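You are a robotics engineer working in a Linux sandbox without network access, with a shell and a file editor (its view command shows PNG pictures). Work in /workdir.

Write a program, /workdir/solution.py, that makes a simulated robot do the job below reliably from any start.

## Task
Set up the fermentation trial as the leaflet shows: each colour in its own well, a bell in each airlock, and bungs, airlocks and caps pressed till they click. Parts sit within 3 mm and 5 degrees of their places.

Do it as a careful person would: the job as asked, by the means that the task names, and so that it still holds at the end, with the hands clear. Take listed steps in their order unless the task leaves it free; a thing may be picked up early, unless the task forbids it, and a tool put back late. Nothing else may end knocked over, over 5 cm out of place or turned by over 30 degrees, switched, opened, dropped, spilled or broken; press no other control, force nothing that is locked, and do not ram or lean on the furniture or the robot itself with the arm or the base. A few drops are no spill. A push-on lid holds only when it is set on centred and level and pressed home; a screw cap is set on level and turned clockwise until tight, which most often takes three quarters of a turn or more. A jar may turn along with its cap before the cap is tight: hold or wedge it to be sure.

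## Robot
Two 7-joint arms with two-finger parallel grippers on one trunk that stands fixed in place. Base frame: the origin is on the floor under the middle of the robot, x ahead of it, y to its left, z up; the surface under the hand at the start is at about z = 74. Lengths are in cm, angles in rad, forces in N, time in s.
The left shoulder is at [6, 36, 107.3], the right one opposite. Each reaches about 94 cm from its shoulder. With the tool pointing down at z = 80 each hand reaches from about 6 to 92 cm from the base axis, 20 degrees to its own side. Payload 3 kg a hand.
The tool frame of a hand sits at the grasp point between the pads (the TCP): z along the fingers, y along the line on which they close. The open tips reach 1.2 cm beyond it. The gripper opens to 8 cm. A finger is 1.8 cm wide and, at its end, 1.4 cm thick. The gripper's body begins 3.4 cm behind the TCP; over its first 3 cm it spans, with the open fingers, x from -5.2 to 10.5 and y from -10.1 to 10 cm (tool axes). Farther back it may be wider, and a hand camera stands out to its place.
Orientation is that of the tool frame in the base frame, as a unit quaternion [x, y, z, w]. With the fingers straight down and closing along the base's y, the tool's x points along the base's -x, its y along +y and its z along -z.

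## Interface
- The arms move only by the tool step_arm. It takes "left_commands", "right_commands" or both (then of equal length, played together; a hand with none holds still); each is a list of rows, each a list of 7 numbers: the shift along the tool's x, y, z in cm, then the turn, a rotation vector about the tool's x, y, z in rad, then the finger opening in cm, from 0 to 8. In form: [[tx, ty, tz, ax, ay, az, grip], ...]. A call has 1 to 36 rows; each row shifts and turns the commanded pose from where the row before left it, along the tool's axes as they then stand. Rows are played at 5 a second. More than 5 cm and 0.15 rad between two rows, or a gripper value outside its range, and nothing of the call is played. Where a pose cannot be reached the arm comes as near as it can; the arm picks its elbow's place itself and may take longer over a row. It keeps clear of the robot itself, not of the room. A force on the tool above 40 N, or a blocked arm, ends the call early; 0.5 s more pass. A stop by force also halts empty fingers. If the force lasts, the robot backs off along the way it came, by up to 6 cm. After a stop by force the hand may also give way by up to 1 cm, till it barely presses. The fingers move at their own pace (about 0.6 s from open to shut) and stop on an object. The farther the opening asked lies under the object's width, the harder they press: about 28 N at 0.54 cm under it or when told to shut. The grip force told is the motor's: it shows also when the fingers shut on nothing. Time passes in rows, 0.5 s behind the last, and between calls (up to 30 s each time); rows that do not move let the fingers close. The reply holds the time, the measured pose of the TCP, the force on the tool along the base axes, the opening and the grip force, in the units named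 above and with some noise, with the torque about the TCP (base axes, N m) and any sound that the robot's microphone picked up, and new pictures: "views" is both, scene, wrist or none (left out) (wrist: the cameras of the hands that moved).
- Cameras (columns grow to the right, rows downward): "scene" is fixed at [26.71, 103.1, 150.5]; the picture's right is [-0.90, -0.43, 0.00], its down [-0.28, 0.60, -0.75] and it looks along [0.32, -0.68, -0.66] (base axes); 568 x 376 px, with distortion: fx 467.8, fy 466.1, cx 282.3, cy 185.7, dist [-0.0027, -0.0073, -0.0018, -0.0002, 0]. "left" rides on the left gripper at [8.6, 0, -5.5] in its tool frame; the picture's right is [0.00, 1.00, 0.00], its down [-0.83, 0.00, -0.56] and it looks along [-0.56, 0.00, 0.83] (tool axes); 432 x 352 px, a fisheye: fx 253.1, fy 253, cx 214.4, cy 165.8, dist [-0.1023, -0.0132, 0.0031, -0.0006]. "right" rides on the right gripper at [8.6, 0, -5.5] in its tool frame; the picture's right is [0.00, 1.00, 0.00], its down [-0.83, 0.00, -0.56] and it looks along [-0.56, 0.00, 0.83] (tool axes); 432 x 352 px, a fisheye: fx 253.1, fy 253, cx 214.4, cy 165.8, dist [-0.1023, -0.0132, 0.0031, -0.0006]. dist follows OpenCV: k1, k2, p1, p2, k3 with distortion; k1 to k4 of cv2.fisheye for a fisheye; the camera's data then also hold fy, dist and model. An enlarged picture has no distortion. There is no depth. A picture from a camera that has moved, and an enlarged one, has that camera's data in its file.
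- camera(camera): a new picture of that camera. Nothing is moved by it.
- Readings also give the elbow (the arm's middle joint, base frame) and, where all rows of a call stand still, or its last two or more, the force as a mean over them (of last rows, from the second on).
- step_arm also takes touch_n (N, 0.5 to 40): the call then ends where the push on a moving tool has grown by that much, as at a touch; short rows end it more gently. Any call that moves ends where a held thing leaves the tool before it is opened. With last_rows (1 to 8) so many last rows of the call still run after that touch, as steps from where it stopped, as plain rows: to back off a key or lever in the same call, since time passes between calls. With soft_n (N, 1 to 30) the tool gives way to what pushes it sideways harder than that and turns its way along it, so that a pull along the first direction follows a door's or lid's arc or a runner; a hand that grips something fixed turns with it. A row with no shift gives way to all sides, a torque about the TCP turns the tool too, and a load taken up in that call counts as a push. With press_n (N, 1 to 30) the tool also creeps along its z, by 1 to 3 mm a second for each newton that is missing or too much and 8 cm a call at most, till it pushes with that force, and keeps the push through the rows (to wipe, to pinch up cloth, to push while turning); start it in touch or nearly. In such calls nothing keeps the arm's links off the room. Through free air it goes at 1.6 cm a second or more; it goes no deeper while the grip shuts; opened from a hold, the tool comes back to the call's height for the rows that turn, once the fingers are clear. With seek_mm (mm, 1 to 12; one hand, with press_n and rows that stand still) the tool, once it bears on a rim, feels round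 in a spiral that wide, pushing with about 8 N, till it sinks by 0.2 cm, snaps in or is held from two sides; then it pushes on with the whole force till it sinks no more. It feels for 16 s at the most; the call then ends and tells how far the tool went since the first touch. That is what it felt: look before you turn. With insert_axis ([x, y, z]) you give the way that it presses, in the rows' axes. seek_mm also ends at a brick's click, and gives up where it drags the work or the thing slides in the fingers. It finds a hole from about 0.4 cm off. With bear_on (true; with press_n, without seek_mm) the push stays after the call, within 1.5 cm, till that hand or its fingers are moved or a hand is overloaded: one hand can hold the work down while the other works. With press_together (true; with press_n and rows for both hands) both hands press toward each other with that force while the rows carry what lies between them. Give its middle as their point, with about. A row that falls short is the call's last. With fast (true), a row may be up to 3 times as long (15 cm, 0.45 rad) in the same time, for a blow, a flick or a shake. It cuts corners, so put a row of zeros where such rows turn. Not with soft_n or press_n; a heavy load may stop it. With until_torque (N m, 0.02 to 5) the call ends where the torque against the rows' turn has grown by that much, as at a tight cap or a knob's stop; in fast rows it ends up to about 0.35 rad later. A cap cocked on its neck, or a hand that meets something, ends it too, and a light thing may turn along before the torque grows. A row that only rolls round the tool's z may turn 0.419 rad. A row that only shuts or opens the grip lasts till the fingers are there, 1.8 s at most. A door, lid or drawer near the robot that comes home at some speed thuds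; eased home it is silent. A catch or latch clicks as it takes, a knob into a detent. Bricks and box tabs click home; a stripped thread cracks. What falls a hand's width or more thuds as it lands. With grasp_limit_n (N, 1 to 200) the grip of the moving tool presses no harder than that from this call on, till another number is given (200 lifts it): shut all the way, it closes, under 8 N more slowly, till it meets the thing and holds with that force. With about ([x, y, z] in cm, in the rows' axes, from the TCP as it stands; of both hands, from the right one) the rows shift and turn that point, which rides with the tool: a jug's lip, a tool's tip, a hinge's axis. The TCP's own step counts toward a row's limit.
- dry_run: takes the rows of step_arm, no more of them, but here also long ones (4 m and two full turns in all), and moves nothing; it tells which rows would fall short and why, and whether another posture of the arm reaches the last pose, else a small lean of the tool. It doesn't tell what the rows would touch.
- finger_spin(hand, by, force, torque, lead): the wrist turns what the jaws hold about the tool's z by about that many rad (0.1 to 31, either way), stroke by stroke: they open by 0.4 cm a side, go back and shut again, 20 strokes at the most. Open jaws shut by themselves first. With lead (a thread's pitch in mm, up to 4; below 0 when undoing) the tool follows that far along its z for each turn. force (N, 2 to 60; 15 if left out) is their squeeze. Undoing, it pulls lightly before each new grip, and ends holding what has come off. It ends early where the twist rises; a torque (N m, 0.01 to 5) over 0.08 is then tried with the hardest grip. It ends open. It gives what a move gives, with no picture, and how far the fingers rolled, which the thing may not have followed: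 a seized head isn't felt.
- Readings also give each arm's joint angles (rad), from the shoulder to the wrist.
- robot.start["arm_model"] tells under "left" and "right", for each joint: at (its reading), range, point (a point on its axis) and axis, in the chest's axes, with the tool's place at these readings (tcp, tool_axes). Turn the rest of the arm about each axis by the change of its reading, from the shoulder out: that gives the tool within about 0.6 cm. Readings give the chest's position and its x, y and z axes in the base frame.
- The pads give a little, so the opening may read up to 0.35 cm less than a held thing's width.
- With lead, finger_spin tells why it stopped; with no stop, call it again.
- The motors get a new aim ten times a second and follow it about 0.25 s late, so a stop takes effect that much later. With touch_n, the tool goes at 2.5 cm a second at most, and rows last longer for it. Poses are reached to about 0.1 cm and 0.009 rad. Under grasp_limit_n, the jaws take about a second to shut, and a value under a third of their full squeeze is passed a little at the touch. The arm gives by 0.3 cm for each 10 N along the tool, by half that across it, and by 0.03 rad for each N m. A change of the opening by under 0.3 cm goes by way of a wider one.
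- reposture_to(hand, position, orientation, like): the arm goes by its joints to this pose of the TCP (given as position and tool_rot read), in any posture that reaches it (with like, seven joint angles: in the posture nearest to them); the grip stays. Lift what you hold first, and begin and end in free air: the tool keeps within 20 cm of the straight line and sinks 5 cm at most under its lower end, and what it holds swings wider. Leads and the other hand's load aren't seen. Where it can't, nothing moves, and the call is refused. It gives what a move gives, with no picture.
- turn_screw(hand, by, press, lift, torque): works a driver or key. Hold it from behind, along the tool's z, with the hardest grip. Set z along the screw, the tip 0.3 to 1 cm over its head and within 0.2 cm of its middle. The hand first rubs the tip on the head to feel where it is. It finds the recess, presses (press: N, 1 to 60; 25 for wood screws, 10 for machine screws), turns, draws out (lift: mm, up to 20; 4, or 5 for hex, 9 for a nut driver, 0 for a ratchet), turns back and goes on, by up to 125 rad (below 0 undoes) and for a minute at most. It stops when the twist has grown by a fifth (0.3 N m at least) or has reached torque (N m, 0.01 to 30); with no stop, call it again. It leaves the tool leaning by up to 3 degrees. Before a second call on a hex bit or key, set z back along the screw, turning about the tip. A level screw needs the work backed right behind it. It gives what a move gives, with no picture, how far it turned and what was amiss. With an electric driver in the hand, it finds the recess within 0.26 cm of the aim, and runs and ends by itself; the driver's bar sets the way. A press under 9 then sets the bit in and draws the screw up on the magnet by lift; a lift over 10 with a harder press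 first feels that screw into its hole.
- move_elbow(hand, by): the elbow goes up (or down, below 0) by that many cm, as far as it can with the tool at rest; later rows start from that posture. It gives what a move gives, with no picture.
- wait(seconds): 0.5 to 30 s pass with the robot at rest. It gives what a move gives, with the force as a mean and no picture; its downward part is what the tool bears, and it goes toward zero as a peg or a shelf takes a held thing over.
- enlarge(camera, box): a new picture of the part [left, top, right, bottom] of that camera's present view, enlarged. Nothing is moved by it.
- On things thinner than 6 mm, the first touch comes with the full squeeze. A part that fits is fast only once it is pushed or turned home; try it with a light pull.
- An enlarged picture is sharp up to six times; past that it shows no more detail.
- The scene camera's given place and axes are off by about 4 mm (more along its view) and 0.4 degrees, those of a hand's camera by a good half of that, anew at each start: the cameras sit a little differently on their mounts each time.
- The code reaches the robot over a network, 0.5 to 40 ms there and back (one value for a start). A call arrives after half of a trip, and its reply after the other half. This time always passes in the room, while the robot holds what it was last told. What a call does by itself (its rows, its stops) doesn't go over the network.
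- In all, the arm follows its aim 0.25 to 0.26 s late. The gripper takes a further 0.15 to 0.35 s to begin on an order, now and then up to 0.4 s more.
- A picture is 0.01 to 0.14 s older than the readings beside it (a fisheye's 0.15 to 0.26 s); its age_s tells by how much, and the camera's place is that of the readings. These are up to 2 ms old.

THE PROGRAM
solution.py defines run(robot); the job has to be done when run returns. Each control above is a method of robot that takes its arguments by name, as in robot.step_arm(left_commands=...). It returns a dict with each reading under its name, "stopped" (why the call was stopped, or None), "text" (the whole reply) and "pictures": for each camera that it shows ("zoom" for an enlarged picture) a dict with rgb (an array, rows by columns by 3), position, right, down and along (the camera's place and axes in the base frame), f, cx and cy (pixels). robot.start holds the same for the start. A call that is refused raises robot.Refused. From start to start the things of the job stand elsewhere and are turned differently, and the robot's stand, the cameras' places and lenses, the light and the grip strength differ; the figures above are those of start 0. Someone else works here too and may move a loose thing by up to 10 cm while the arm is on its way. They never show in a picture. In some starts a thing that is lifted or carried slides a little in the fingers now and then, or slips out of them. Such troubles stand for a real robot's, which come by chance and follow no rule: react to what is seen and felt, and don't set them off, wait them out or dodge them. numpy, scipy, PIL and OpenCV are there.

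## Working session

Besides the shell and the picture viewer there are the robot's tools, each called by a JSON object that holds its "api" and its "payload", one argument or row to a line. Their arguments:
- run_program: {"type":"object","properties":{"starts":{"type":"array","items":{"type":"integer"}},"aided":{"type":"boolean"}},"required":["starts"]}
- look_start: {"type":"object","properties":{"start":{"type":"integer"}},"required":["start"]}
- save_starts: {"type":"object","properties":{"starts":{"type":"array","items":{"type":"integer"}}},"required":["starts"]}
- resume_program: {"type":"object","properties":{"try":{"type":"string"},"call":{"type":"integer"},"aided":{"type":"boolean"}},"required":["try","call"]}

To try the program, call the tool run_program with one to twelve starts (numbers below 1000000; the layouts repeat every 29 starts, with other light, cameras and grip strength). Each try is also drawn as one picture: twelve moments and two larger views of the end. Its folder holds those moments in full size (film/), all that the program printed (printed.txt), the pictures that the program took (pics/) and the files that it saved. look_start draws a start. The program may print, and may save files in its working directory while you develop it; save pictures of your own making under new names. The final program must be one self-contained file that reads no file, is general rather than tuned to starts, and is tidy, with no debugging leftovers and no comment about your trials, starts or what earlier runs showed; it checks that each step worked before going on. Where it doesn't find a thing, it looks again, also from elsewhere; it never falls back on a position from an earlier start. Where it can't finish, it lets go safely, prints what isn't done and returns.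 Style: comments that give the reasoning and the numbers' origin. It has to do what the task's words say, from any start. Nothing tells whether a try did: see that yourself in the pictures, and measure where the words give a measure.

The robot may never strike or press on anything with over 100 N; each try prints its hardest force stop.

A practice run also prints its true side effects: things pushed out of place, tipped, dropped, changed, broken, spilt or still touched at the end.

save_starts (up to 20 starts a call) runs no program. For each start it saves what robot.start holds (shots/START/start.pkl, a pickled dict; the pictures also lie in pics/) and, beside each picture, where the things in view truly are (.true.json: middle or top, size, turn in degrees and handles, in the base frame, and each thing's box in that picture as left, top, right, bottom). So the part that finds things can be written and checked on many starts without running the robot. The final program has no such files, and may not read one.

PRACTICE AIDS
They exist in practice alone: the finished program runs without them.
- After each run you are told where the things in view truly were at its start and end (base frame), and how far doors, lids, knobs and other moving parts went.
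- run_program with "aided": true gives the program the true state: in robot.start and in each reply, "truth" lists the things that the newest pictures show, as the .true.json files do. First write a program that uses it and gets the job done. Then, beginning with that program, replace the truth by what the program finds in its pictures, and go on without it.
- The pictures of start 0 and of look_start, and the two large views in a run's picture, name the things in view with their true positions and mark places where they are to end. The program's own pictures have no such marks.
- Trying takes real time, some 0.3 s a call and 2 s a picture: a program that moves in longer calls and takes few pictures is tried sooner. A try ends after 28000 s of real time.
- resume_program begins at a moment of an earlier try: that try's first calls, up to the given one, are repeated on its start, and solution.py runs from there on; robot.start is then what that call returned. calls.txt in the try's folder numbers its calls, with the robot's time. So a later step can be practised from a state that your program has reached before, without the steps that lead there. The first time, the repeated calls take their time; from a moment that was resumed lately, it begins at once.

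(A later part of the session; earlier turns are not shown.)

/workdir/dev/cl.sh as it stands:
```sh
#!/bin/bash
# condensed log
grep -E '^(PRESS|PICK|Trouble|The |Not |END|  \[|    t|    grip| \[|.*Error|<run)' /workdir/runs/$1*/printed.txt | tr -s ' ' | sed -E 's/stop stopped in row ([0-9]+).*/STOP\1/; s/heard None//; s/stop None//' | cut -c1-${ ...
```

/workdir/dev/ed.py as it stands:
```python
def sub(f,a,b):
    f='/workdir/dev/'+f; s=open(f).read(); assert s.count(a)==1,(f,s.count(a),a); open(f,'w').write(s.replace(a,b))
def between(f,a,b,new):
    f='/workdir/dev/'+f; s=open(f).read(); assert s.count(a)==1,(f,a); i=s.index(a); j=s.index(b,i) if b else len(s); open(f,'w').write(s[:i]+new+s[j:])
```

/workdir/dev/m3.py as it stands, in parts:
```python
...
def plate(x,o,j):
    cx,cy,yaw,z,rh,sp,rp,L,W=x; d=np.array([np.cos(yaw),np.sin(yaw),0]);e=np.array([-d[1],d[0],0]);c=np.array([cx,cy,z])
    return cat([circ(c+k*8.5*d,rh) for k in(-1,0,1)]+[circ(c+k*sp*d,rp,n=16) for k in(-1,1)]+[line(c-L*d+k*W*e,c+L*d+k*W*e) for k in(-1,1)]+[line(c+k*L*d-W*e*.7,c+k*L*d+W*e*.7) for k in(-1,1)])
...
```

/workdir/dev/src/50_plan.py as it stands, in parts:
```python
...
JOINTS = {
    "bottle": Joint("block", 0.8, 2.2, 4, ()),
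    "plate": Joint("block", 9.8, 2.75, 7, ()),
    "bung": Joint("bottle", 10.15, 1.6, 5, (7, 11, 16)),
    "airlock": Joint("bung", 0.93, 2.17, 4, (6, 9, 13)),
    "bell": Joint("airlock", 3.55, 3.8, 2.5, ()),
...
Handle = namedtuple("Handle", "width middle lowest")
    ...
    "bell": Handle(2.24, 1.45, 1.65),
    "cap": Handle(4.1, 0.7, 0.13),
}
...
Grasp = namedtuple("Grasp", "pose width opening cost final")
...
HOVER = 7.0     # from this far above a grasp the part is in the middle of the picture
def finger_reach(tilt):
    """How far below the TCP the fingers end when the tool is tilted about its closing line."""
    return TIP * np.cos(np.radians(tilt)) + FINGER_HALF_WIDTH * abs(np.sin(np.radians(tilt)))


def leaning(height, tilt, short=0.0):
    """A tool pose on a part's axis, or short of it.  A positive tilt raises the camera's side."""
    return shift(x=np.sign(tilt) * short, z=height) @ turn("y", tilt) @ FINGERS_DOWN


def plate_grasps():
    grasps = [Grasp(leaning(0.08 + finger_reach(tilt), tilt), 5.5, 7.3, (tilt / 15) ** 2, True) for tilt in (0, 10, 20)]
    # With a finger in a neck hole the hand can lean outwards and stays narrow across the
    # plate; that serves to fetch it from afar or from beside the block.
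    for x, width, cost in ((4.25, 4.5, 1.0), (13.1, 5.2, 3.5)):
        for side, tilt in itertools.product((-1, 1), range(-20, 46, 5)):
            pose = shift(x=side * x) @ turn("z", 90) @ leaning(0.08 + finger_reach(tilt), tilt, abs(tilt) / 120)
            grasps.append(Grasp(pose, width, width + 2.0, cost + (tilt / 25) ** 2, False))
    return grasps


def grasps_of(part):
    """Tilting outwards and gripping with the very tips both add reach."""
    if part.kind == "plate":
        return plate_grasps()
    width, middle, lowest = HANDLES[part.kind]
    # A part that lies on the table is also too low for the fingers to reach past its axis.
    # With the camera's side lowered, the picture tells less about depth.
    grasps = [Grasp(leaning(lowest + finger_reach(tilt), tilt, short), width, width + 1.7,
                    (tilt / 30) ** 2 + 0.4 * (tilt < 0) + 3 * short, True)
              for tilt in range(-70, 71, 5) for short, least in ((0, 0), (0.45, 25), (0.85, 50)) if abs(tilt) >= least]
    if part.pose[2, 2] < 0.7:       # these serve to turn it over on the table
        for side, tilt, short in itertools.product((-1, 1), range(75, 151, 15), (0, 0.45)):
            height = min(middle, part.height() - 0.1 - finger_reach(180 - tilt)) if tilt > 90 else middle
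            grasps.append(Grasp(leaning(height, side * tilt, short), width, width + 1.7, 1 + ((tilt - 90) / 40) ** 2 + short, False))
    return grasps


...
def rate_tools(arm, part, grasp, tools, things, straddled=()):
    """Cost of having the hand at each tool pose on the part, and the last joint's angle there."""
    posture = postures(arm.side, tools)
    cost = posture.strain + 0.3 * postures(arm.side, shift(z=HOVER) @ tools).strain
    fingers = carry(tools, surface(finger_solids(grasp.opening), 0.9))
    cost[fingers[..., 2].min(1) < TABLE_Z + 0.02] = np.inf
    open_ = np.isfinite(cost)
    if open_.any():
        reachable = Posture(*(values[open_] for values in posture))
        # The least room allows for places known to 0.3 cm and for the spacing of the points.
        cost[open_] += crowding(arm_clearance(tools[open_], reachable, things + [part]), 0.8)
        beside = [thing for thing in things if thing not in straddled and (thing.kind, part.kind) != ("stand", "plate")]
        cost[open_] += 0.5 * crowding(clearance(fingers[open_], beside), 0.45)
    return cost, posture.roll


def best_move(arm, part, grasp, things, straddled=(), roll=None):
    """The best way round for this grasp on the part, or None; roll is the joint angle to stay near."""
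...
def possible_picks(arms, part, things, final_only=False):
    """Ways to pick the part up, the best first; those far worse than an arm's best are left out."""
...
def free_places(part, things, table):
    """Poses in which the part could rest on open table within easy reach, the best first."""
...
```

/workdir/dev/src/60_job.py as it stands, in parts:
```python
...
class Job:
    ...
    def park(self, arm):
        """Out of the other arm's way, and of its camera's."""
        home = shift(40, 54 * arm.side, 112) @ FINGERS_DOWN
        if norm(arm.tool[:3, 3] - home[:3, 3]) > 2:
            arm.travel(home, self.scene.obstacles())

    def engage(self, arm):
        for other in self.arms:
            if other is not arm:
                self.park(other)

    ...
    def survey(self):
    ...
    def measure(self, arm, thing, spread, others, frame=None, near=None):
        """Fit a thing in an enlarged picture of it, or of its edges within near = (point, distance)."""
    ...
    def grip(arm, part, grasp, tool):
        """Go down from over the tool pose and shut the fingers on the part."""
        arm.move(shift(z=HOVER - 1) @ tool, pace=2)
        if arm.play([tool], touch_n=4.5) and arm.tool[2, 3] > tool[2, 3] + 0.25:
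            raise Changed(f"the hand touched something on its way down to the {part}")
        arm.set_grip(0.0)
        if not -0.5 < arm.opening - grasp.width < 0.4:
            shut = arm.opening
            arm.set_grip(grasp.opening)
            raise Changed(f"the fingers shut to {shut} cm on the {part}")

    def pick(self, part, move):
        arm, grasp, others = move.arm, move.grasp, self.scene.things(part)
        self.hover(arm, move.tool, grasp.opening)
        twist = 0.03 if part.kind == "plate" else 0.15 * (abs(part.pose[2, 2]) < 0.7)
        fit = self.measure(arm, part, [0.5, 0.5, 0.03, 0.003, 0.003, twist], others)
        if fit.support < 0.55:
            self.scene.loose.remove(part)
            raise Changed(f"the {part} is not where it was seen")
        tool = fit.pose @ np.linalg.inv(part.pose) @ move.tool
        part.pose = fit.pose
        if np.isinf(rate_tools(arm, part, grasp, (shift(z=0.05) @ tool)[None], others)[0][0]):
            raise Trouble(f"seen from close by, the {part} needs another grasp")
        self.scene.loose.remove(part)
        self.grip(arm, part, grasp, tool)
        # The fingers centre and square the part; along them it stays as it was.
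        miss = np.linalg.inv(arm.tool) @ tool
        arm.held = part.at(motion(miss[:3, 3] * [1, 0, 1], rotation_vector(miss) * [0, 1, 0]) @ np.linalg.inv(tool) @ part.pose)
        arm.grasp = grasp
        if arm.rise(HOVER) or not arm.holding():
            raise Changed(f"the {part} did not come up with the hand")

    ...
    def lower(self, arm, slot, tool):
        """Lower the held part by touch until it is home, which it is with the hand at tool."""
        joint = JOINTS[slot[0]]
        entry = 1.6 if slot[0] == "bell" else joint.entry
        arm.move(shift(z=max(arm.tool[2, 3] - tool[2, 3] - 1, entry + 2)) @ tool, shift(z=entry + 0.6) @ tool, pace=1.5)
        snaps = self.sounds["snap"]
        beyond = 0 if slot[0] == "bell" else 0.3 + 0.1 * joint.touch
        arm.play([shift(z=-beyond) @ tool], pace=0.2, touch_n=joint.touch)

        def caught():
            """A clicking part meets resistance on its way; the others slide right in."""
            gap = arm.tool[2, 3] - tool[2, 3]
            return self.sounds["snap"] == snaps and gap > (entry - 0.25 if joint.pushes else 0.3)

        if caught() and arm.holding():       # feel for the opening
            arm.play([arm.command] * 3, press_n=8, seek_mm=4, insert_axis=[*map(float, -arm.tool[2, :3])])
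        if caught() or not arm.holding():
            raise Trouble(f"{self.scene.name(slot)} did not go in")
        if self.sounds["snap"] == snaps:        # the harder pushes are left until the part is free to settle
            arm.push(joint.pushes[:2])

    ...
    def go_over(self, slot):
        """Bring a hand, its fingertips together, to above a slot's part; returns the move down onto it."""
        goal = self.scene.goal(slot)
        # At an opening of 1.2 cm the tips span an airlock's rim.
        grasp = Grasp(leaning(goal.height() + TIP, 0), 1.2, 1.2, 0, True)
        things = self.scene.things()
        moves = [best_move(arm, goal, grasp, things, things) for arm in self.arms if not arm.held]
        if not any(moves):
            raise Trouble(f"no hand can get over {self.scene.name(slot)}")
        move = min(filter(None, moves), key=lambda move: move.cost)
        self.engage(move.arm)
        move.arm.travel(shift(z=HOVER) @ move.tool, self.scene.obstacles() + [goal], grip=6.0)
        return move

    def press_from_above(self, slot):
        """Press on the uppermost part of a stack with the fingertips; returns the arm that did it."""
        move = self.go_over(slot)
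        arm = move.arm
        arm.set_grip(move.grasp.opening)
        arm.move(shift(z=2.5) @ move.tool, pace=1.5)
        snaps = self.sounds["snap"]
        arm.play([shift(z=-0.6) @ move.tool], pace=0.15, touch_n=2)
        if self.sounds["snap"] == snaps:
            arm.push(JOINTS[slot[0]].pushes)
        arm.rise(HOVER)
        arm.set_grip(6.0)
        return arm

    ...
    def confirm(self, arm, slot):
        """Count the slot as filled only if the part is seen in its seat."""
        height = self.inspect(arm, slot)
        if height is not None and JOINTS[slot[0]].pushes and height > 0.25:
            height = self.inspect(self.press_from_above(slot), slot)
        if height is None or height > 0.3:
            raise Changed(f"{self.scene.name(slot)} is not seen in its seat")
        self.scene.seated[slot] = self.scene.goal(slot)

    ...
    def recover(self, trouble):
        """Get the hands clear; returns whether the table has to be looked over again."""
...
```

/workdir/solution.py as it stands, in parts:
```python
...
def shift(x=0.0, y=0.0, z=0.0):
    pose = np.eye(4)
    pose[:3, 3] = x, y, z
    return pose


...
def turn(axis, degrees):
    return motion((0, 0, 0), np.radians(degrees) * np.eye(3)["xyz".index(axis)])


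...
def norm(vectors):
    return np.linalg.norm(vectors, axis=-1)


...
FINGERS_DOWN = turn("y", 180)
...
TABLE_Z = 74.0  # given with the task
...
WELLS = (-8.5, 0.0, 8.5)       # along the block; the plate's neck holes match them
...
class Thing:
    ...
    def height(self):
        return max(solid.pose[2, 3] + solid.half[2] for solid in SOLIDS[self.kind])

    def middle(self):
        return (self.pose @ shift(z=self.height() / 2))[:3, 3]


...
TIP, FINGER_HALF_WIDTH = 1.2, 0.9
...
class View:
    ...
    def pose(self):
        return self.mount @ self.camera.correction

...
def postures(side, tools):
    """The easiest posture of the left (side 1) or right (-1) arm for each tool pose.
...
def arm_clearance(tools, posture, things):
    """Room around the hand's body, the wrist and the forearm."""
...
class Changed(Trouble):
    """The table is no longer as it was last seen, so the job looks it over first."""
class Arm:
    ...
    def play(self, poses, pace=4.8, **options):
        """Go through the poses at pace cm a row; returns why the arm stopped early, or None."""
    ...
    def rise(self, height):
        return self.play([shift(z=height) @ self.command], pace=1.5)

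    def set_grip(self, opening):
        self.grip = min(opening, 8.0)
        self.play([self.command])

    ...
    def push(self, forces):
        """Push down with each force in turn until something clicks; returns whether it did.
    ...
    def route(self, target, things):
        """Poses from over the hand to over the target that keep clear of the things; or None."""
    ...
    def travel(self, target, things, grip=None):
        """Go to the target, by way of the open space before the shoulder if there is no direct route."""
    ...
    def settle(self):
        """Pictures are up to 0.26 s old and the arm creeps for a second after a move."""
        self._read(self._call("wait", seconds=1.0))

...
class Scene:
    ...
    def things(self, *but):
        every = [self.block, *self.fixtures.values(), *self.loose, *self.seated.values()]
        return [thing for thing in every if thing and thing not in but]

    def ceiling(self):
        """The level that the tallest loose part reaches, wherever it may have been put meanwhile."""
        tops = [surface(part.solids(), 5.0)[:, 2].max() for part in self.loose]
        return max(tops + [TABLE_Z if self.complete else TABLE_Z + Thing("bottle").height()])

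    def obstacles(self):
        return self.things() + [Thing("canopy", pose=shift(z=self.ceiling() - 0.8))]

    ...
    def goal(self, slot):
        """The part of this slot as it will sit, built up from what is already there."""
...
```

```bash
cd /workdir/dev; grep -B3 -A1 'SHORT' ../runs/027_start62/printed.txt | tr -s ' ' | cut -c1-700; echo; grep -B2 -A2 't795' ../runs/027_start62/printed.txt | tr -s ' ' | cut -c1-330; echo; ./cl.sh 027_start76 260 | awk '/t5[0-9][0-9]|t6[0-9][0-9]|t7[0-7][0-9]|LOCATE/' | tail -28; echo; ./cl.sh 027_start61 200 | awk '/t3[0-9][0-9]/' | head -20;  ./cl.sh 027_start74 200 | awk '/t3[5-9][0-9]|t4[0-5][0-9]/' | head -20
```

```text
 [17] t267 pick green bottle sup 0.71/213 d [-0.01 0.08 -0.05] r [-0. 0.001 0. ] at [78.42 19.8 79.83]
 t272 left {'touch_n': 4.5} left [-0.09 0.09 -0.08] F [1.0, 1.3, -0.2] open 4.79 heard None stop None
 grip 3.13
 SHORT left aim [ 54.5 -7.1 100.8] pred Posture(strain=array([0.0000135]), roll=array([-0.33345455]), wrist=array([[ 48.20963131, -1.25260822, 120.8439279 ]]), elbow=array([[ 20.42728704, 23.33299654, 133.72112813]]), inward=array([[-0.6647467 , -0.74706048, -0.00353015]])) [] [0.618, 0.375, 0.12, 1.744, -0.054, 1.03, -0.304]
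 [18] t281 measure_held green bottle sup 0.84/191 d [ 0.02 0.06 -0.09] r [0.009 0.004 0. ] at [54.45 -7.14 93.04]

PICK t780 green cap at [ 51.2 -46.7 74.7] right cost 0.3 tilt 5 off [0. 0.] final True roll 0.6
 [96] t790 pick green cap sup 1.00/63 d [ 0.11 0.18 -0.03] r [ 0.001 -0. 0. ] at [ 51.35 -46.54 74.67]
 t795 right {'touch_n': 4.5} left [-0.16 0. 0.05] F [-0.3, 0.4, 0.5] open 5.73 heard None stop stopped in row 2 (right hand): the force on the tool passed its limit at 40 N (the readings are from after the
 grip 4.0
 [97] t804 measure_held green cap sup 0.96/47 d [-0.01 -0.01 0.03] r [-0.001 -0.003 -0. ] at [55.75 -5.34 98.03]

 t512 left {'touch_n': 4.5} left [-0.01 0.29 -0.05] F [0.9, -0.7, -0.3] open 4.81  
 [44] t521 measure_held red bottle sup 0.76/195 d [-0.01 -0.06 -0.01] r [-0.006 0.005 -0. ] at [68.7 15.98 88.54]
 [45] t521 measure_held red bottle sup 0.76/195 d [-0.02 -0.08 -0.01] r [-0.008 0.005 -0. ] at [68.7 15.97 88.54]
 [46] t521 seat block sup 1.00/97 d [-0. 0.03 -0. ] r [-0. 0. 0.001] at [64.15 9.19 79.9 ]
 t528 left {'touch_n': 4} left [ 0.05 -0.06 -0.72] F [0.9, -0.7, 0.2] open 3.18  STOP16
 [47] t532 inspect red bottle sup 0.68/100 d [-0.08 -0.04 -0.01] r [-0.013 -0.002 0. ] at [64.02 17.65 80.65]
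PICK t532 plate at [34.2 0. 74.4] right cost 1.1 tilt -0 off [0. 0.] final True roll -0.2
 [49] t545 pick plate sup 0.86/168 d [ 0.09 -0.01 0.01] r [-0.002 0. -0.002] at [34.3 0.01 74.41]
 t549 right {'touch_n': 4.5} left [-0.05 0.04 0.03] F [0.0, 0.6, 0.0] open 7.29  
 t554 right {} left [7.54 4.79 3.53] F [0.5, 0.5, -0.9] open 0.01  STOP7
Trouble t554 Trouble the right arm stopped short
 [54] LOCATE 13 plate [34.7 0.2] 0.00 | red bung [49.9 24.7] 0.87 | red cap [45.8 2.4] 0.85 | green bung [51.6 35.3] 0.83 | green cap [ 90.7 -12.4] 0.82 | blue cap [ 54.3 -20.7] 0.78 | blue bung [58.8 48.9] 0.76 | yellow bell [52.5 -4.1] 0.73 | yellow bell [ 6
PICK t619 plate at [34.7 0.2 74.4] left cost 1.2 tilt -0 off [0. 0.] final True roll -0.3
 [56] t650 pick plate sup 0.89/171 d [-0.05 -0.04 0.04] r [ 0.001 0. -0.002] at [34.66 0.14 74.44]
 t654 left {'touch_n': 4.5} left [-0.09 -0.17 0.07] F [-0.5, -0.9, 2.6] open 7.31  
 t655 left {} left [-0.18 -0.08 -0.23] F [1.4, 1.5, 8.6] open 5.43  STOP1
Trouble t656 Changed the plate did not come up with the hand
 [61] LOCATE 13 plate [34.8 0. ] 0.00 | red bung [49.9 24.8] 0.90 | red cap [45.6 2.3] 0.90 | green bung [51.6 35.2] 0.84 | blue cap [ 54.2 -20.8] 0.78 | green cap [ 90.4 -12.4] 0.78 | yellow bell [52.4 -4.3] 0.76 | blue bung [58.7 48.8] 0.75 | yellow bell [ 6
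PICK t718 plate at [34.8 0. 74.4] left cost 1.2 tilt -0 off [0. 0.] final True roll -0.3
 [63] t744 pick plate sup 0.89/170 d [-0.05 0.07 0.04] r [ 0.001 0. -0.003] at [34.75 0.11 74.44]
 t749 left {'touch_n': 4.5} left [0.2 0.17 0.05] F [-0.1, 0.0, 0.0] open 7.27  STOP2
 [64] t756 measure_held plate sup 0.90/97 d [ 0. -0.05 -0.06] r [-0.001 -0.002 0.003] at [49.2 9.03 91.04]
 [65] t756 measure_held plate sup 0.90/97 d [ 0.01 -0.05 -0.06] r [-0.001 -0.002 0.003] at [49.2 9.03 91.04]
 [66] t756 seat block sup 1.00/150 d [-0.04 0.09 0.01] r [ 0. 0. -0.001] at [64.17 9.19 79.9 ]
 t762 left {'touch_n': 7} left [-0.09 0.03 -2.82] F [-0.6, 0.0, -1.9] open 5.46  STOP10
 t772 left {'press_n': 8, 'seek_mm': 4} left [ 0.05 -0.03 1.81] F [-0.4, -0.8, 1.2] open 5.44  STOP3
 [67] t776 inspect plate sup 0.99/134 d [-0.06 0.06 0.16] r [ 0.006 -0.004 -0. ] at [64.1 9.25 84.36]
PICK t776 green bung at [51.6 35.2 75.6] left cost 0.5 tilt 5 off [0. 0.] final True roll -0.9

 [31] t304 measure_held plate sup 0.93/97 d [-0.08 0.01 0.23] r [-0.001 0.004 0. ] at [49.02 27.41 90.43]
 [32] t304 measure_held plate sup 0.93/97 d [-0.09 0.01 0.24] r [-0.001 0.006 -0. ] at [49.02 27.41 90.42]
 [33] t304 seat block sup 0.99/154 d [ 0.05 -0.06 0.01] r [ 0. -0. 0.] at [48.96 12.45 79.88]
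 t310 left {'touch_n': 7} left [-0.09 0.02 -2.97] F [-0.3, 0.2, -0.4] open 5.45  STOP9
 t315 left {'press_n': 8, 'seek_mm': 4} left [ 0.21 -0.07 1.83] F [0.0, 1.5, 0.1] open 5.47  STOP3
 [34] t319 inspect plate sup 0.97/153 d [-0.08 0.05 0.42] r [ 0.002 0.025 -0. ] at [48.88 12.48 84.6 ]
Trouble t319 Changed the plate is not seen in its seat
 [36] t351 measure_held plate sup 0.85/86 d [ 0.03 0. -0.04] r [ 0.001 -0.006 -0.003] at [56.42 11.6 91.05]
 [37] t351 measure_held plate sup 0.85/86 d [ 0.03 0. -0.05] r [ 0.001 -0.006 -0.003] at [56.42 11.6 91.05]
 [38] t351 seat block sup 1.00/153 d [ 0.01 -0.08 0.01] r [-0. 0. 0.] at [71.26 10.59 79.93]
 t357 left {'touch_n': 7} left [-0.01 -0.06 -2.68] F [-0.6, 1.7, -0.6] open 5.47  STOP11
 t369 left {'press_n': 8, 'seek_mm': 4} left [-0.03 -0.06 1.64] F [-0.2, -0.1, 0.1] open 5.47  STOP3
 [39] t373 inspect plate sup 0.98/136 d [-0.05 0.16 0.33] r [ 0.02 -0.006 0. ] at [71.22 10.75 84.55]
Trouble t373 Changed the plate is not seen in its seat
 [40] t438 sharpen block sup 0.58/981 d [ 0.11 -0.07 0. ] r [ 0. -0. 0.02] at [71.37 10.52 79.93]
```

```bash
cd /workdir/dev; ./cl.sh 027_start61 200 | grep -A8 'Trouble t319' | cut -c1-250;  ./cl.sh 027_start74 200 | grep -A7 'Trouble t373'| cut -c1-250; for s in 59 61 62 63 66 69 70 71 73 74 76 77; do echo "== $s"; ./cl.sh 027_start$s 200 | grep -B5 'inspect plate' | grep -E "touch_n': 7|press_n|inspect|measure_held" | sed -E 's/sup [0-9.]+\/[0-9]+//' | awk '!/measure_held/ || !seen++' | cut -c1-130; done
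```

```text
Trouble t319 Changed the plate is not seen in its seat
 [38] LOCATE 12 red bung [58.2 30. ] 0.87 | red cap [46.3 -2.2] 0.86 | green bung [67.9 33.8] 0.83 | green cap [52.9 2.1] 0.79 | green airlock [ 83.9 -27.5] 0.77 | yellow bell [82.2 -9.6] 0.77 | blue 
 [39] t407 inspect plate sup 1.00/133 d [-0.06 -0.02 0.14] r [-0.001 0.011 -0. ] at [48.78 12.34 84.32]
PICK t407 green bung at [67.9 33.8 75.6] left cost 0.4 tilt -0 off [0. 0.] final True roll -0.3
 [41] t425 pick green bung sup 0.95/63 d [-0. -0.01 -0.01] r [0. 0. 0.] at [67.94 33.77 75.54]
 t429 left {'touch_n': 4.5} left [ 0.13 0.16 -0.01] F [0.4, -0.2, 0.2] open 4.99  
 grip 3.23
 [42] t438 measure_held green bung sup 0.87/52 d [ 0.06 0.03 -0.01] r [-0. -0.008 -0. ] at [48.85 12.45 92.11]
 [43] t438 measure_held green bung sup 0.87/52 d [ 0.06 0.03 -0.01] r [ 0. -0.009 -0. ] at [48.85 12.45 92.11]
Trouble t373 Changed the plate is not seen in its seat
 [40] t438 sharpen block sup 0.58/981 d [ 0.11 -0.07 0. ] r [ 0. -0. 0.02] at [71.37 10.52 79.93]
 [43] LOCATE 12 red cap [ 65.6 -39.7] 0.87 | red bung [71.1 60.7] 0.86 | green cap [ 67.7 -18.7] 0.84 | green bung [76.2 34.1] 0.83 | blue cap [ 64.8 -10.9] 0.77 | green airlock [ 66.8 -27. ] 0.76 | y
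 [44] t465 inspect plate sup 0.79/136 d [-0.09 0.17 0.03] r [ 0.003 -0.006 -0. ] at [71.29 10.69 84.25]
PICK t465 green bung at [76.2 34.1 75.6] left cost 0.6 tilt -0 off [0. 0.] final True roll -1.8
 [46] t475 pick green bung sup 0.92/63 d [-0.02 -0.14 -0.01] r [-0. -0.001 0. ] at [76.15 33.97 75.54]
 t479 left {'touch_n': 4.5} left [ 0.02 -0.1 -0.03] F [1.0, 0.5, 0.9] open 4.95  
 grip 3.17
== 59
 [36] t387 measure_held plate  d [-0. -0.03 -0. ] r [ 0. -0.003 0.003] at [57. -7.13 90.98]
 t394 right {'touch_n': 7} left [ 0.05 -0.07 -1.04] F [-0.6, 0.3, 0.3] open 5.46  STOP19
 [39] t398 inspect plate  d [-0.05 0.03 0.08] r [-0.006 0.005 -0. ] at [52.51 7.17 84.27]
== 61
 [31] t304 measure_held plate  d [-0.08 0.01 0.23] r [-0.001 0.004 0. ] at [49.02 27.41 90.43]
 t310 left {'touch_n': 7} left [-0.09 0.02 -2.97] F [-0.3, 0.2, -0.4] open 5.45  STOP9
 t315 left {'press_n': 8, 'seek_mm': 4} left [ 0.21 -0.07 1.83] F [0.0, 1.5, 0.1] open 5.47  STOP3
 [34] t319 inspect plate  d [-0.08 0.05 0.42] r [ 0.002 0.025 -0. ] at [48.88 12.48 84.6 ]
 [39] t407 inspect plate  d [-0.06 -0.02 0.14] r [-0.001 0.011 -0. ] at [48.78 12.34 84.32]
== 62
 [36] t410 measure_held plate  d [ 0.19 0.13 -0.01] r [ 0. -0.005 -0.001] at [ 54.82 -15.57 90.81]
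 t418 left {'touch_n': 7} left [ 0.02 0.05 -1.14] F [1.9, -2.6, -1.3] open 5.46  STOP19
 [39] t422 inspect plate  d [-0.03 0.07 0.14] r [ 0.001 -0.009 -0. ] at [53.03 -4.15 84.3 ]
== 63
 [36] t347 measure_held plate  d [ 0.01 -0.08 -0.02] r [-0. -0.001 0.002] at [52.63 21.86 91.07]
 t355 left {'touch_n': 7} left [-0.09 0.02 -1.01] F [0.5, -0.9, -1.0] open 5.46  STOP20
 [39] t359 inspect plate  d [-0.02 0.17 0.07] r [-0.001 0. 0. ] at [67.74 21.35 84.27]
== 66
 [31] t308 measure_held plate  d [-0.05 0.04 0.08] r [-0.002 0.001 0.004] at [ 67.55 -10.71 90.8 ]
 t316 right {'touch_n': 7} left [-0.04 0.03 -0.94] F [-0.1, 0.2, -0.3] open 5.47  STOP20
 [34] t320 inspect plate  d [-0.11 -0.05 -0. ] r [ 0.002 0.004 -0. ] at [56.77 -0.03 84.2 ]
== 69
 [36] t350 measure_held plate  d [-0.02 -0.11 0.03] r [ 0. -0.001 0.001] at [51.34 18.57 91.02]
 t358 left {'touch_n': 7} left [-0.1 0.02 -1. ] F [-0.3, 2.8, 1.1] open 5.48  STOP21
 [39] t362 inspect plate  d [ 0.02 -0.06 0.06] r [ 0.004 -0.002 -0. ] at [66.65 18.47 84.24]
== 70
 [31] t295 measure_held plate  d [0.02 0.22 0.01] r [-0.001 -0.004 0.001] at [46.53 13.77 90.96]
 t301 left {'touch_n': 7} left [ 0.05 -0.08 -2.79] F [-0.7, -0.4, -0.9] open 5.48  STOP11
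 t304 left {'press_n': 8, 'seek_mm': 4} left [ 0.09 -0.05 1.74] F [-0.7, 0.6, -0.3] open 5.48  STOP3
 [34] t309 inspect plate  d [0. 0.19 0.2 ] r [ 0.007 -0.001 -0. ] at [61.48 13.69 84.37]
== 71
 [36] t369 measure_held plate  d [-0.11 -0.03 0.01] r [ 0. -0.007 0.001] at [51.75 17.53 90.87]
 t377 right {'touch_n': 7} left [ 0.04 -0.01 -1. ] F [0.0, -0.9, -0.4] open 5.5  STOP19
 [39] t382 inspect plate  d [ 0.04 -0.05 0.02] r [-0.001 0.01 0. ] at [49.73 2.54 84.24]
== 73
 [38] t387 measure_held plate  d [-0.04 0.06 0.02] r [-0.002 -0. -0.003] at [55.96 -5.79 90.71]
 t395 right {'touch_n': 7} left [-0. -0.02 -1.04] F [-0.2, -1.0, 1.3] open 5.42  STOP20
 [41] t399 inspect plate  d [-0.03 0.04 0.02] r [ 0.002 -0.001 -0. ] at [56.35 9.13 84.23]
== 74
 [36] t351 measure_held plate  d [ 0.03 0. -0.04] r [ 0.001 -0.006 -0.003] at [56.42 11.6 91.05]
 t357 left {'touch_n': 7} left [-0.01 -0.06 -2.68] F [-0.6, 1.7, -0.6] open 5.47  STOP11
 t369 left {'press_n': 8, 'seek_mm': 4} left [-0.03 -0.06 1.64] F [-0.2, -0.1, 0.1] open 5.47  STOP3
 [39] t373 inspect plate  d [-0.05 0.16 0.33] r [ 0.02 -0.006 0. ] at [71.22 10.75 84.55]
 [44] t465 inspect plate  d [-0.09 0.17 0.03] r [ 0.003 -0.006 -0. ] at [71.29 10.69 84.25]
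== 76
 [64] t756 measure_held plate  d [ 0. -0.05 -0.06] r [-0.001 -0.002 0.003] at [49.2 9.03 91.04]
 t762 left {'touch_n': 7} left [-0.09 0.03 -2.82] F [-0.6, 0.0, -1.9] open 5.46  STOP10
 t772 left {'press_n': 8, 'seek_mm': 4} left [ 0.05 -0.03 1.81] F [-0.4, -0.8, 1.2] open 5.44  STOP3
 [67] t776 inspect plate  d [-0.06 0.06 0.16] r [ 0.006 -0.004 -0. ] at [64.1 9.25 84.36]
== 77
 [36] t374 measure_held plate  d [-0.03 -0.01 -0.03] r [-0.001 0.001 0.001] at [58.03 5.38 90.94]
 t381 left {'touch_n': 7} left [-0.1 0.01 -2.69] F [-0.5, -0.2, -1.1] open 5.47  STOP12
 t388 left {'press_n': 8, 'seek_mm': 4} left [ 0.18 -0.07 1.65] F [3.3, -0.5, 0.4] open 5.47  STOP3
 [39] t392 inspect plate  d [-0.15 0.1 0.2 ] r [0.013 0.002 0. ] at [72.88 6.83 84.39]
```

```bash
cd /workdir/dev; cat > e.py <<'EOF'
from ed import *
sub('src/50_plan.py','"cap": Handle(4.1, 0.7, 0.13),','"cap": Handle(4.1, 0.7, 0.27),')
sub('src/50_plan.py','''def plate_grasps():
    grasps = [Grasp(leaning(0.08 + finger_reach(tilt), tilt), 5.5, 7.3, (tilt / 15) ** 2, True) for tilt in (0, 10, 20)]
''','''def plate_grasps(plate):
    # On its stand the thin plate can be gripped over its whole edge.
    lowest = 0.08 if plate.pose[2, 3] > TABLE_Z + 0.5 else 0.24
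    grasps = [Grasp(leaning(lowest + finger_reach(tilt), tilt), 5.5, 7.3, (tilt / 15) ** 2, True) for tilt in (0, 10, 20)]
''')
sub('src/50_plan.py','leaning(0.08 + finger_reach(tilt), tilt, abs(tilt) / 120)','leaning(lowest + finger_reach(tilt), tilt, abs(tilt) / 120)')
sub('src/50_plan.py','return plate_grasps()','return plate_grasps(part)')
sub('src/50_plan.py','    cost[fingers[..., 2].min(1) < TABLE_Z + 0.02] = np.inf\n','    cost[fingers[..., 2].min(1) < TABLE_Z + 0.15] = np.inf      # the hand misses its aim by 0.1 cm\n')
sub('src/60_job.py','''        if arm.play([tool], touch_n=4.5) and arm.tool[2, 3] > tool[2, 3] + 0.25:
            raise Changed(f"the hand touched something on its way down to the {part}")
''','''        # The last stretch is slow, as the fingertips may end just over the table.
        if arm.play([shift(z=0.6) @ tool], touch_n=4.5) or arm.play([tool], pace=0.15, touch_n=3):
            if arm.tool[2, 3] > tool[2, 3] + 0.25:
                raise Changed(f"the hand touched something on its way down to the {part}")
            arm.rise(0.1)
''')
sub('src/60_job.py','(shift(z=0.05) @ tool)[None]','(shift(z=0.15) @ tool)[None]')
sub('src/60_job.py','''insert_axis=[*map(float, -arm.tool[2, :3])])
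''','''insert_axis=[*map(float, -arm.tool[2, :3])])
            if joint.base == "block":       # the search can end with the part still wedged a little high
                arm.push([joint.touch])
''')
sub('src/60_job.py','''        grasp = Grasp(leaning(goal.height() + TIP, 0), 1.2, 1.2, 0, True)
''','''        between_necks = shift(x=WELLS[2] / 2 * (goal.kind == "plate"))
        grasp = Grasp(between_necks @ leaning(goal.height() + TIP, 0), 1.2, 1.2, 0, True)
''')
sub('src/60_job.py','''            arm.push(JOINTS[slot[0]].pushes)
        arm.rise(HOVER)''','''            arm.push(JOINTS[slot[0]].pushes or [JOINTS[slot[0]].touch])
        arm.rise(HOVER)''')
sub('src/60_job.py','if height is not None and JOINTS[slot[0]].pushes and height > 0.25:','if height is not None and slot[0] != "bell" and height > 0.25:')
EOF
python e.py
cat > x_drop.py <<'EOF'
# experiment: drop caps, bells and a bung from odd angles, then photograph them
def _work(s):
    s.survey(); sc=s.scene; rng=np.random.default_rng(int(abs(s.arms[0].tool[0,3])*1000))
    arm=s.arms[0]; robot=arm.robot
    todo=[p for p in sc.loose if p.kind in('cap','bell')]
    spots=[(42,y) for y in (-40,-24,-8,8,24,40)]
    for n,part in enumerate(todo):
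        try:
            picks=possible_picks(s.arms,part,sc.things(part),True)
            if not picks: continue
            m=picks[0]; s.pick(part,m); a=m.arm
            rest=free_places(part,sc.things(),sc.table)[0]
            ang=(95,105,85)[n%3] if part.kind=='cap' else (60,105,100)[n%3]
            g=Grasp(leaning(0,0),0,0,0,True)
            tools=np.array([shift(*rest.pose[:2,3],TABLE_Z+(17,20,23)[n%3])@turn('z',h)@leaning(0,sg*ang) for h in range(0,360,15) for sg in(1,-1)])
            P=postures(a.side,tools); ok=np.isfinite(P.strain)&(arm_clearance(tools,P,sc.obstacles())>2)
            done=False
            for i in np.argsort(P.strain):
                if ok[i] and a.route(tools[i],sc.obstacles()): a.travel(tools[i],sc.obstacles()); done=True; break
            if not done: a.travel(shift(*rest.pose[:2,3],TABLE_Z+20)@FINGERS_DOWN,sc.obstacles())
            a.set_grip(8); a.held=None; sc.loose.append(rest); a.rise(8); print('DROPPED',part,done,ang)
        except Trouble as t: s.recover(t)
    sc.loose=[]; s.survey()
    T=[]
    for a in s.arms: s.park(a)
    for part in [p for p in sc.loose if p.kind in('cap','bell')]:
        lying=abs(part.pose[2,2])<.5
        for tilt in ((90,-90) if lying else (0,)):
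            try:
                g=Grasp(leaning(part.height()/2,abs(tilt),0.6*lying) if lying else leaning(1.6,0),4,6,0,True)
                if tilt<0: g=g._replace(pose=leaning(part.height()/2,-90,.6))
                ms=[best_move(a,part,g,[]) for a in s.arms]; m=min(filter(None,ms),key=lambda m:m.cost)
                s.engage(m.arm); m.arm.travel(shift(z=max(HOVER,sc.ceiling()+2.2-m.tool[2,3]))@m.tool,sc.obstacles(),6.0); m.arm.settle()
                tr=[t for t in robot.camera(camera=m.arm.name)['truth'] if norm(np.array(t['centre'])-part.middle())<2]
                print('TRUTH',len(_LOG),part,part.pose[:3,2].round(1),[{k:v for k,v in t.items() if k not in('box','size')} for t in tr])
                s.measure(m.arm,part,[.5,.5,.03,.003,.003,.15*lying],sc.things(part))
            except Exception as t: print('skip',part,repr(t))
Job.work=_work
Job.finish=lambda s:None
EOF
python build.py x_log.py x_drop.py; tail -3 ../solution.py; cat build.py
```

```text
            except Exception as t: print('skip',part,repr(t))
Job.work=_work
Job.finish=lambda s:None
import glob,sys
src=''.join(open(f).read() for f in sorted(glob.glob('/workdir/dev/src/*.py')))
for extra in sys.argv[1:]: src+='\n\n'+open('/workdir/dev/'+extra).read()
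open('/workdir/solution.py','w').write(src)
```

{"api": "run_program", "payload": {
  "starts": [88,99,100],
  "aided": true
}}

```text
start 88: the program ran to its end; ended at 453 s after 235 calls; force stops 0; side effects: none; picture: runs/028_start88/film.png
truly, at the start (base frame, cm): bottle block middle [52.6, 7.2, 79.9], turned 17.0 degrees; neck plate middle [78.8, 1.9, 76.0], turned -88.0 degrees; red label bottle middle [68.1, 42.8, 79.9], turned -91.0 degrees; airlock bell middle [59.3, -30.6, 75.4], turned 42.0 degrees; green label bottle middle [55.3, 43.8, 79.9], turned -11.0 degrees; airlock bell middle [78.8, -41.4, 75.4], turned -16.0 degrees; blue label bottle middle [71.2, 31.1, 79.9], turned -139.0 degrees; airlock bell middle [88.4, -23.9, 75.4], turned -169.0 degrees; red bung middle [53.4, 27.2, 75.5], turned 115.0 degrees; red airlock middle [49.5, -30.2, 77.7], turned 63.0 degrees; red dust cap middle [67.0, -18.4, 74.7], turned -174.0 degrees; green bung middle [69.8, 52.7, 75.5], turned 19.0 degrees; green airlock middle [65.3, -34.3, 77.7], turned 156.0 degrees; green dust cap middle [50.2, -13.7, 74.7], turned 64.0 degrees; blue bung middle [72.2, 21.1, 75.5], turned 86.0 degrees; blue airlock middle [59.5, -10.3, 77.7], turned -179.0 degrees
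truly, at the end (base frame, cm): bottle block middle [52.6, 7.2, 79.9], turned 17.0 degrees; neck plate middle [78.8, 1.9, 76.0], turned -88.0 degrees; red label bottle middle [68.1, 42.8, 79.9], turned -91.0 degrees; airlock bell middle [28.3, 25.9, 75.1], turned 66.0 degrees; green label bottle middle [55.3, 43.8, 79.9], turned -11.0 degrees; airlock bell middle [69.2, -12.0, 76.8], turned 99.0 degrees; blue label bottle middle [71.2, 31.1, 79.9], turned -139.0 degrees; airlock bell middle [43.2, -37.8, 75.1], turned -134.0 degrees; red bung middle [53.4, 27.2, 75.5], turned 115.0 degrees; red airlock middle [49.5, -30.2, 77.7], turned 63.0 degrees; red dust cap middle [69.0, -11.9, 74.7], turned -173.0 degrees; green bung middle [69.8, 52.7, 75.5], turned 19.0 degrees; green airlock middle [65.3, -34.3, 77.7], turned 156.0 degrees; green dust cap middle [37.9, -16.0, 74.7], turned 52.0 degrees; blue bung middle [72.2, 21.1, 75.5], turned 86.0 degrees; blue airlock middle [59.5, -10.3, 77.7], turned -179.0 degrees
 [43.2, -37.8, 75.1], 'yaw': -134.0, 'tilt': 90, 'foot_top_z': [73.5, 76.7]}]
  [30] t428 _work yellow bell sup 0.98/50 d [ 0.02  0.17 -0.07] r [-0.    -0.     0.069] at [ 43.08 -37.73  75.05]
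TRUTH 31 yellow bell [-0.7  0.7  0. ] [{'name': 'airlock bell', 'centre': [43.2, -37.8, 75.1], 'yaw': -134.0, 'tilt': 90, 'foot_top_z': [73.5, 76.7]}]
  [31] t436 _work yellow bell sup 1.00/50 d [0.03 0.16 0.01] r [-0.001 -0.001  0.07 ] at [ 43.08 -37.75  75.13]
TRUTH 32 yellow bell [-1.   0.2  0. ] [{'name': 'airlock bell', 'centre': [28.3, 25.9, 75.1], 'yaw': 66.0, 'tilt': 90, 'foot_top_z': [73.8, 76.4]}]
  [32] t444 _work yellow bell sup 1.00/49 d [-0.06 -0.31 -0.06] r [-0.    -0.001 -0.239] at [28.19 25.91 75.06]
TRUTH 33 yellow bell [-1.   0.2  0. ] [{'name': 'airlock bell', 'centre': [28.3, 25.9, 75.1], 'yaw': 66.0, 'tilt': 90, 'foot_top_z': [73.8, 76.4]}]
  [33] t453 _work yellow bell sup 1.00/50 d [-0.1  -0.32 -0.01] r [-0.    -0.001 -0.239] at [28.16 25.9  75.11]



............................................................................................................................................................................................................................................................................................................................................................................................................................................................................................................................................................................................................................................................................................................................................................................................................................................................................................................................................................................................................................................................................................................................................................................................................................................................................................................................................................................................................................................................................................................................................................
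END seated 0 cpu 53

start 99: the program ran to its end; ended at 281 s after 140 calls; force stops 0; side effects: none; picture: runs/028_start99/film.png
truly, at the start (base frame, cm): bottle block middle [61.3, 13.6, 79.9], turned -90.0 degrees; neck plate middle [78.5, 15.0, 76.0], turned -90.0 degrees; red label bottle middle [73.0, 47.6, 79.9], turned 103.0 degrees; airlock bell middle [84.5, -22.7, 75.4], turned 129.0 degrees; green label bottle middle [66.1, 64.9, 79.9], turned -29.0 degrees; airlock bell middle [51.2, 15.2, 75.4], turned 28.0 degrees; blue label bottle middle [70.9, 20.0, 79.9], turned -86.0 degrees; airlock bell middle [71.2, 3.0, 75.4], turned -12.0 degrees; red bung middle [56.0, 39.7, 75.5], turned -131.0 degrees; red airlock middle [87.2, -9.1, 77.7], turned -132.0 degrees; red dust cap middle [44.0, -13.9, 74.7], turned -85.0 degrees; green bung middle [73.9, 54.8, 75.5], turned 171.0 degrees; green airlock middle [78.2, -35.3, 77.7], turned 9.0 degrees; green dust cap middle [64.4, -27.2, 74.7], turned 101.0 degrees; blue bung middle [68.5, 34.6, 75.5], turned 70.0 degrees; blue airlock middle [67.8, -19.2, 77.7], turned 79.0 degrees
truly, at the end (base frame, cm): bottle block middle [61.3, 13.6, 79.9], turned -90.0 degrees; neck plate middle [78.5, 15.0, 76.0], turned -90.0 degrees; red label bottle middle [73.0, 47.6, 79.9], turned 103.0 degrees; airlock bell middle [84.5, -22.7, 75.4], turned 129.0 degrees; green label bottle middle [66.1, 64.9, 79.9], turned -29.0 degrees; airlock bell middle [51.2, 15.2, 75.4], turned 28.0 degrees; blue label bottle middle [70.9, 20.0, 79.9], turned -86.0 degrees; red bung middle [56.0, 39.7, 75.5], turned -131.0 degrees; red airlock middle [87.2, -9.1, 77.7], turned -132.0 degrees;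 red dust cap middle [41.9, 0.0, 74.7], turned -121.0 degrees; green bung middle [73.9, 54.8, 75.5], turned 171.0 degrees; green airlock middle [78.2, -35.3, 77.7], turned 9.0 degrees; green dust cap middle [42.3, -16.0, 74.7], turned 33.0 degrees; blue bung middle [68.5, 34.6, 75.5], turned 70.0 degrees; blue airlock middle [67.8, -19.2, 77.7], turned 79.0 degrees; blue dust cap middle [53.9, -28.0, 74.7], turned 78.0 degrees
   try: _run(robot)
         ~~~~^^^^^^^
  File "solution.py", line 1864, in run
    job.work()
    ~~~~~~~~^^
  File "solution.py", line 1958, in _work
    sc.loose=[]; s.survey()
                 ~~~~~~~~^^
  File "solution.py", line 1476, in survey
    views = self.survey_views()
  File "solution.py", line 1452, in survey_views
    views += self.tour(arm, tools, arm.look)
             ~~~~~~~~~^^^^^^^^^^^^^^^^^^^^^^
  File "solution.py", line 1432, in tour
    self.engage(arm)
    ~~~~~~~~~~~^^^^^
  File "solution.py", line 1428, in engage
    self.park(other)
    ~~~~~~~~~^^^^^^^
  File "solution.py", line 1423, in park
    arm.travel(home, self.scene.obstacles())
    ~~~~~~~~~~^^^^^^^^^^^^^^^^^^^^^^^^^^^^^^
  File "solution.py", line 1030, in travel
    self.travel(hub, things)
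    ~~~~~~~~~~~^^^^^^^^^^^^^
  File "solution.py", line 1033, in travel
    raise Trouble(f"the {self.name} arm has no clear way")
<run_path>.Trouble: the left arm has no clear way




............................................................................................................................................................................................................................................................................................................................................................................................................................................................................................................................................................................................................................................................................................................................................................................................................................................................................................................................................................................................................................................................................................................................................................................................................................................................................................................................................................................................................................................................................................................................................................
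END seated 0 cpu 41

start 100: the program ran to its end; ended at 448 s after 218 calls; force stops 0; side effects: none; picture: runs/028_start100/film.png
truly, at the start (base frame, cm): bottle block middle [49.7, 2.6, 79.9], turned -8.0 degrees; neck plate middle [78.5, 0.0, 76.0], turned -90.0 degrees; red label bottle middle [77.7, 23.8, 79.9], turned 113.0 degrees; airlock bell middle [57.3, -8.1, 75.4], turned 139.0 degrees; green label bottle middle [89.6, 37.7, 79.9], turned 176.0 degrees; airlock bell middle [53.8, -37.6, 75.4], turned 84.0 degrees; blue label bottle middle [80.0, 41.9, 79.9], turned 55.0 degrees; airlock bell middle [44.1, -21.9, 75.4], turned 134.0 degrees; red bung middle [51.4, 27.3, 75.5], turned -133.0 degrees; red airlock middle [61.1, -16.5, 77.7], turned 132.0 degrees; red dust cap middle [64.6, -25.4, 74.7], turned -21.0 degrees; green bung middle [63.0, 28.9, 75.5], turned -179.0 degrees; green airlock middle [68.8, -18.9, 77.7], turned -179.0 degrees; green dust cap middle [45.3, -11.4, 74.7], turned 179.0 degrees; blue bung middle [67.4, 40.7, 75.5], turned 20.0 degrees; blue airlock middle [54.7, -45.2, 77.7], turned -116.0 degrees
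truly, at the end (base frame, cm): bottle block middle [49.7, 2.6, 79.9], turned -8.0 degrees; neck plate middle [78.5, 0.0, 76.0], turned -90.0 degrees; red label bottle middle [77.7, 23.8, 79.9], turned 113.0 degrees; green label bottle middle [89.6, 37.7, 79.9], turned 176.0 degrees; airlock bell middle [46.1, 9.8, 75.4], turned 173.0 degrees; blue label bottle middle [80.0, 41.9, 79.9], turned 55.0 degrees; airlock bell middle [46.0, -15.8, 75.4], turned -142.0 degrees; red bung middle [51.4, 27.3, 75.5], turned -133.0 degrees; red airlock middle [61.1, -16.5, 77.7], turned 132.0 degrees; red dust cap middle [64.5, -25.6, 74.7], turned -20.0 degrees; green bung middle [63.0, 28.9, 75.5], turned -179.0 degrees; green airlock middle [68.8, -18.9, 77.7], turned -179.0 degrees; green dust cap middle [65.5, -23.0, 75.5], turned 3.0 degrees; blue bung middle [67.4, 40.7, 75.5], turned 20.0 degrees; blue airlock middle [54.7, -45.2, 77.7], turned -116.0 degrees; blue dust cap middle [46.3, -32.1, 76.0], turned -107.0 degrees
 yellow bell [46.2  9.6] 0.73 | red airlock [ 61.1 -16.5] 0.73 | blue airlock [ 54.9 -45.3] 0.72 | blue bottle [80.1 42. ] 0.72 | green bottle [89.7 37.9] 0.72 | red bottle [77.8 24. ] 0.69 | green cap [ 65.5 -22.9] 0.65
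TRUTH 27 yellow bell [0. 0. 1.] [{'name': 'airlock bell', 'centre': [46.0, -15.8, 75.4], 'yaw': -142.0, 'tilt': 0, 'foot_top_z': [74.0, 76.9]}]
  [27] t427 _work yellow bell sup 1.00/51 d [0.27 0.14 0.01] r [-0.     0.001 -0.   ] at [ 46.18 -15.82  75.46]
TRUTH 28 yellow bell [0. 0. 1.] [{'name': 'airlock bell', 'centre': [46.1, 9.8, 75.4], 'yaw': 173.0, 'tilt': 0, 'foot_top_z': [74.0, 76.9]}]
  [28] t442 _work yellow bell sup 0.87/46 d [-0.22  0.16 -0.01] r [-0.001 -0.002  0.   ] at [45.95  9.77 75.44]
TRUTH 29 green cap [0. 0. 1.] [{'name': 'green dust cap', 'centre': [65.5, -23.0, 75.5], 'yaw': 3.0, 'tilt': 25, 'foot_top_z': [73.7, 77.3]}]
  [29] t448 _work green cap sup 0.59/63 d [ 0.1  -0.11  0.  ] r [ 0. -0. -0.] at [ 65.62 -22.99  74.7 ]



............................................................................................................................................................................................................................................................................................................................................................................................................................................................................................................................................................................................................................................................................................................................................................................................................................................................................................................................................................................................................................................................................................................................................................................................................................................................................................................................................................................................................................................................................................................................................................
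END seated 0 cpu 56
```

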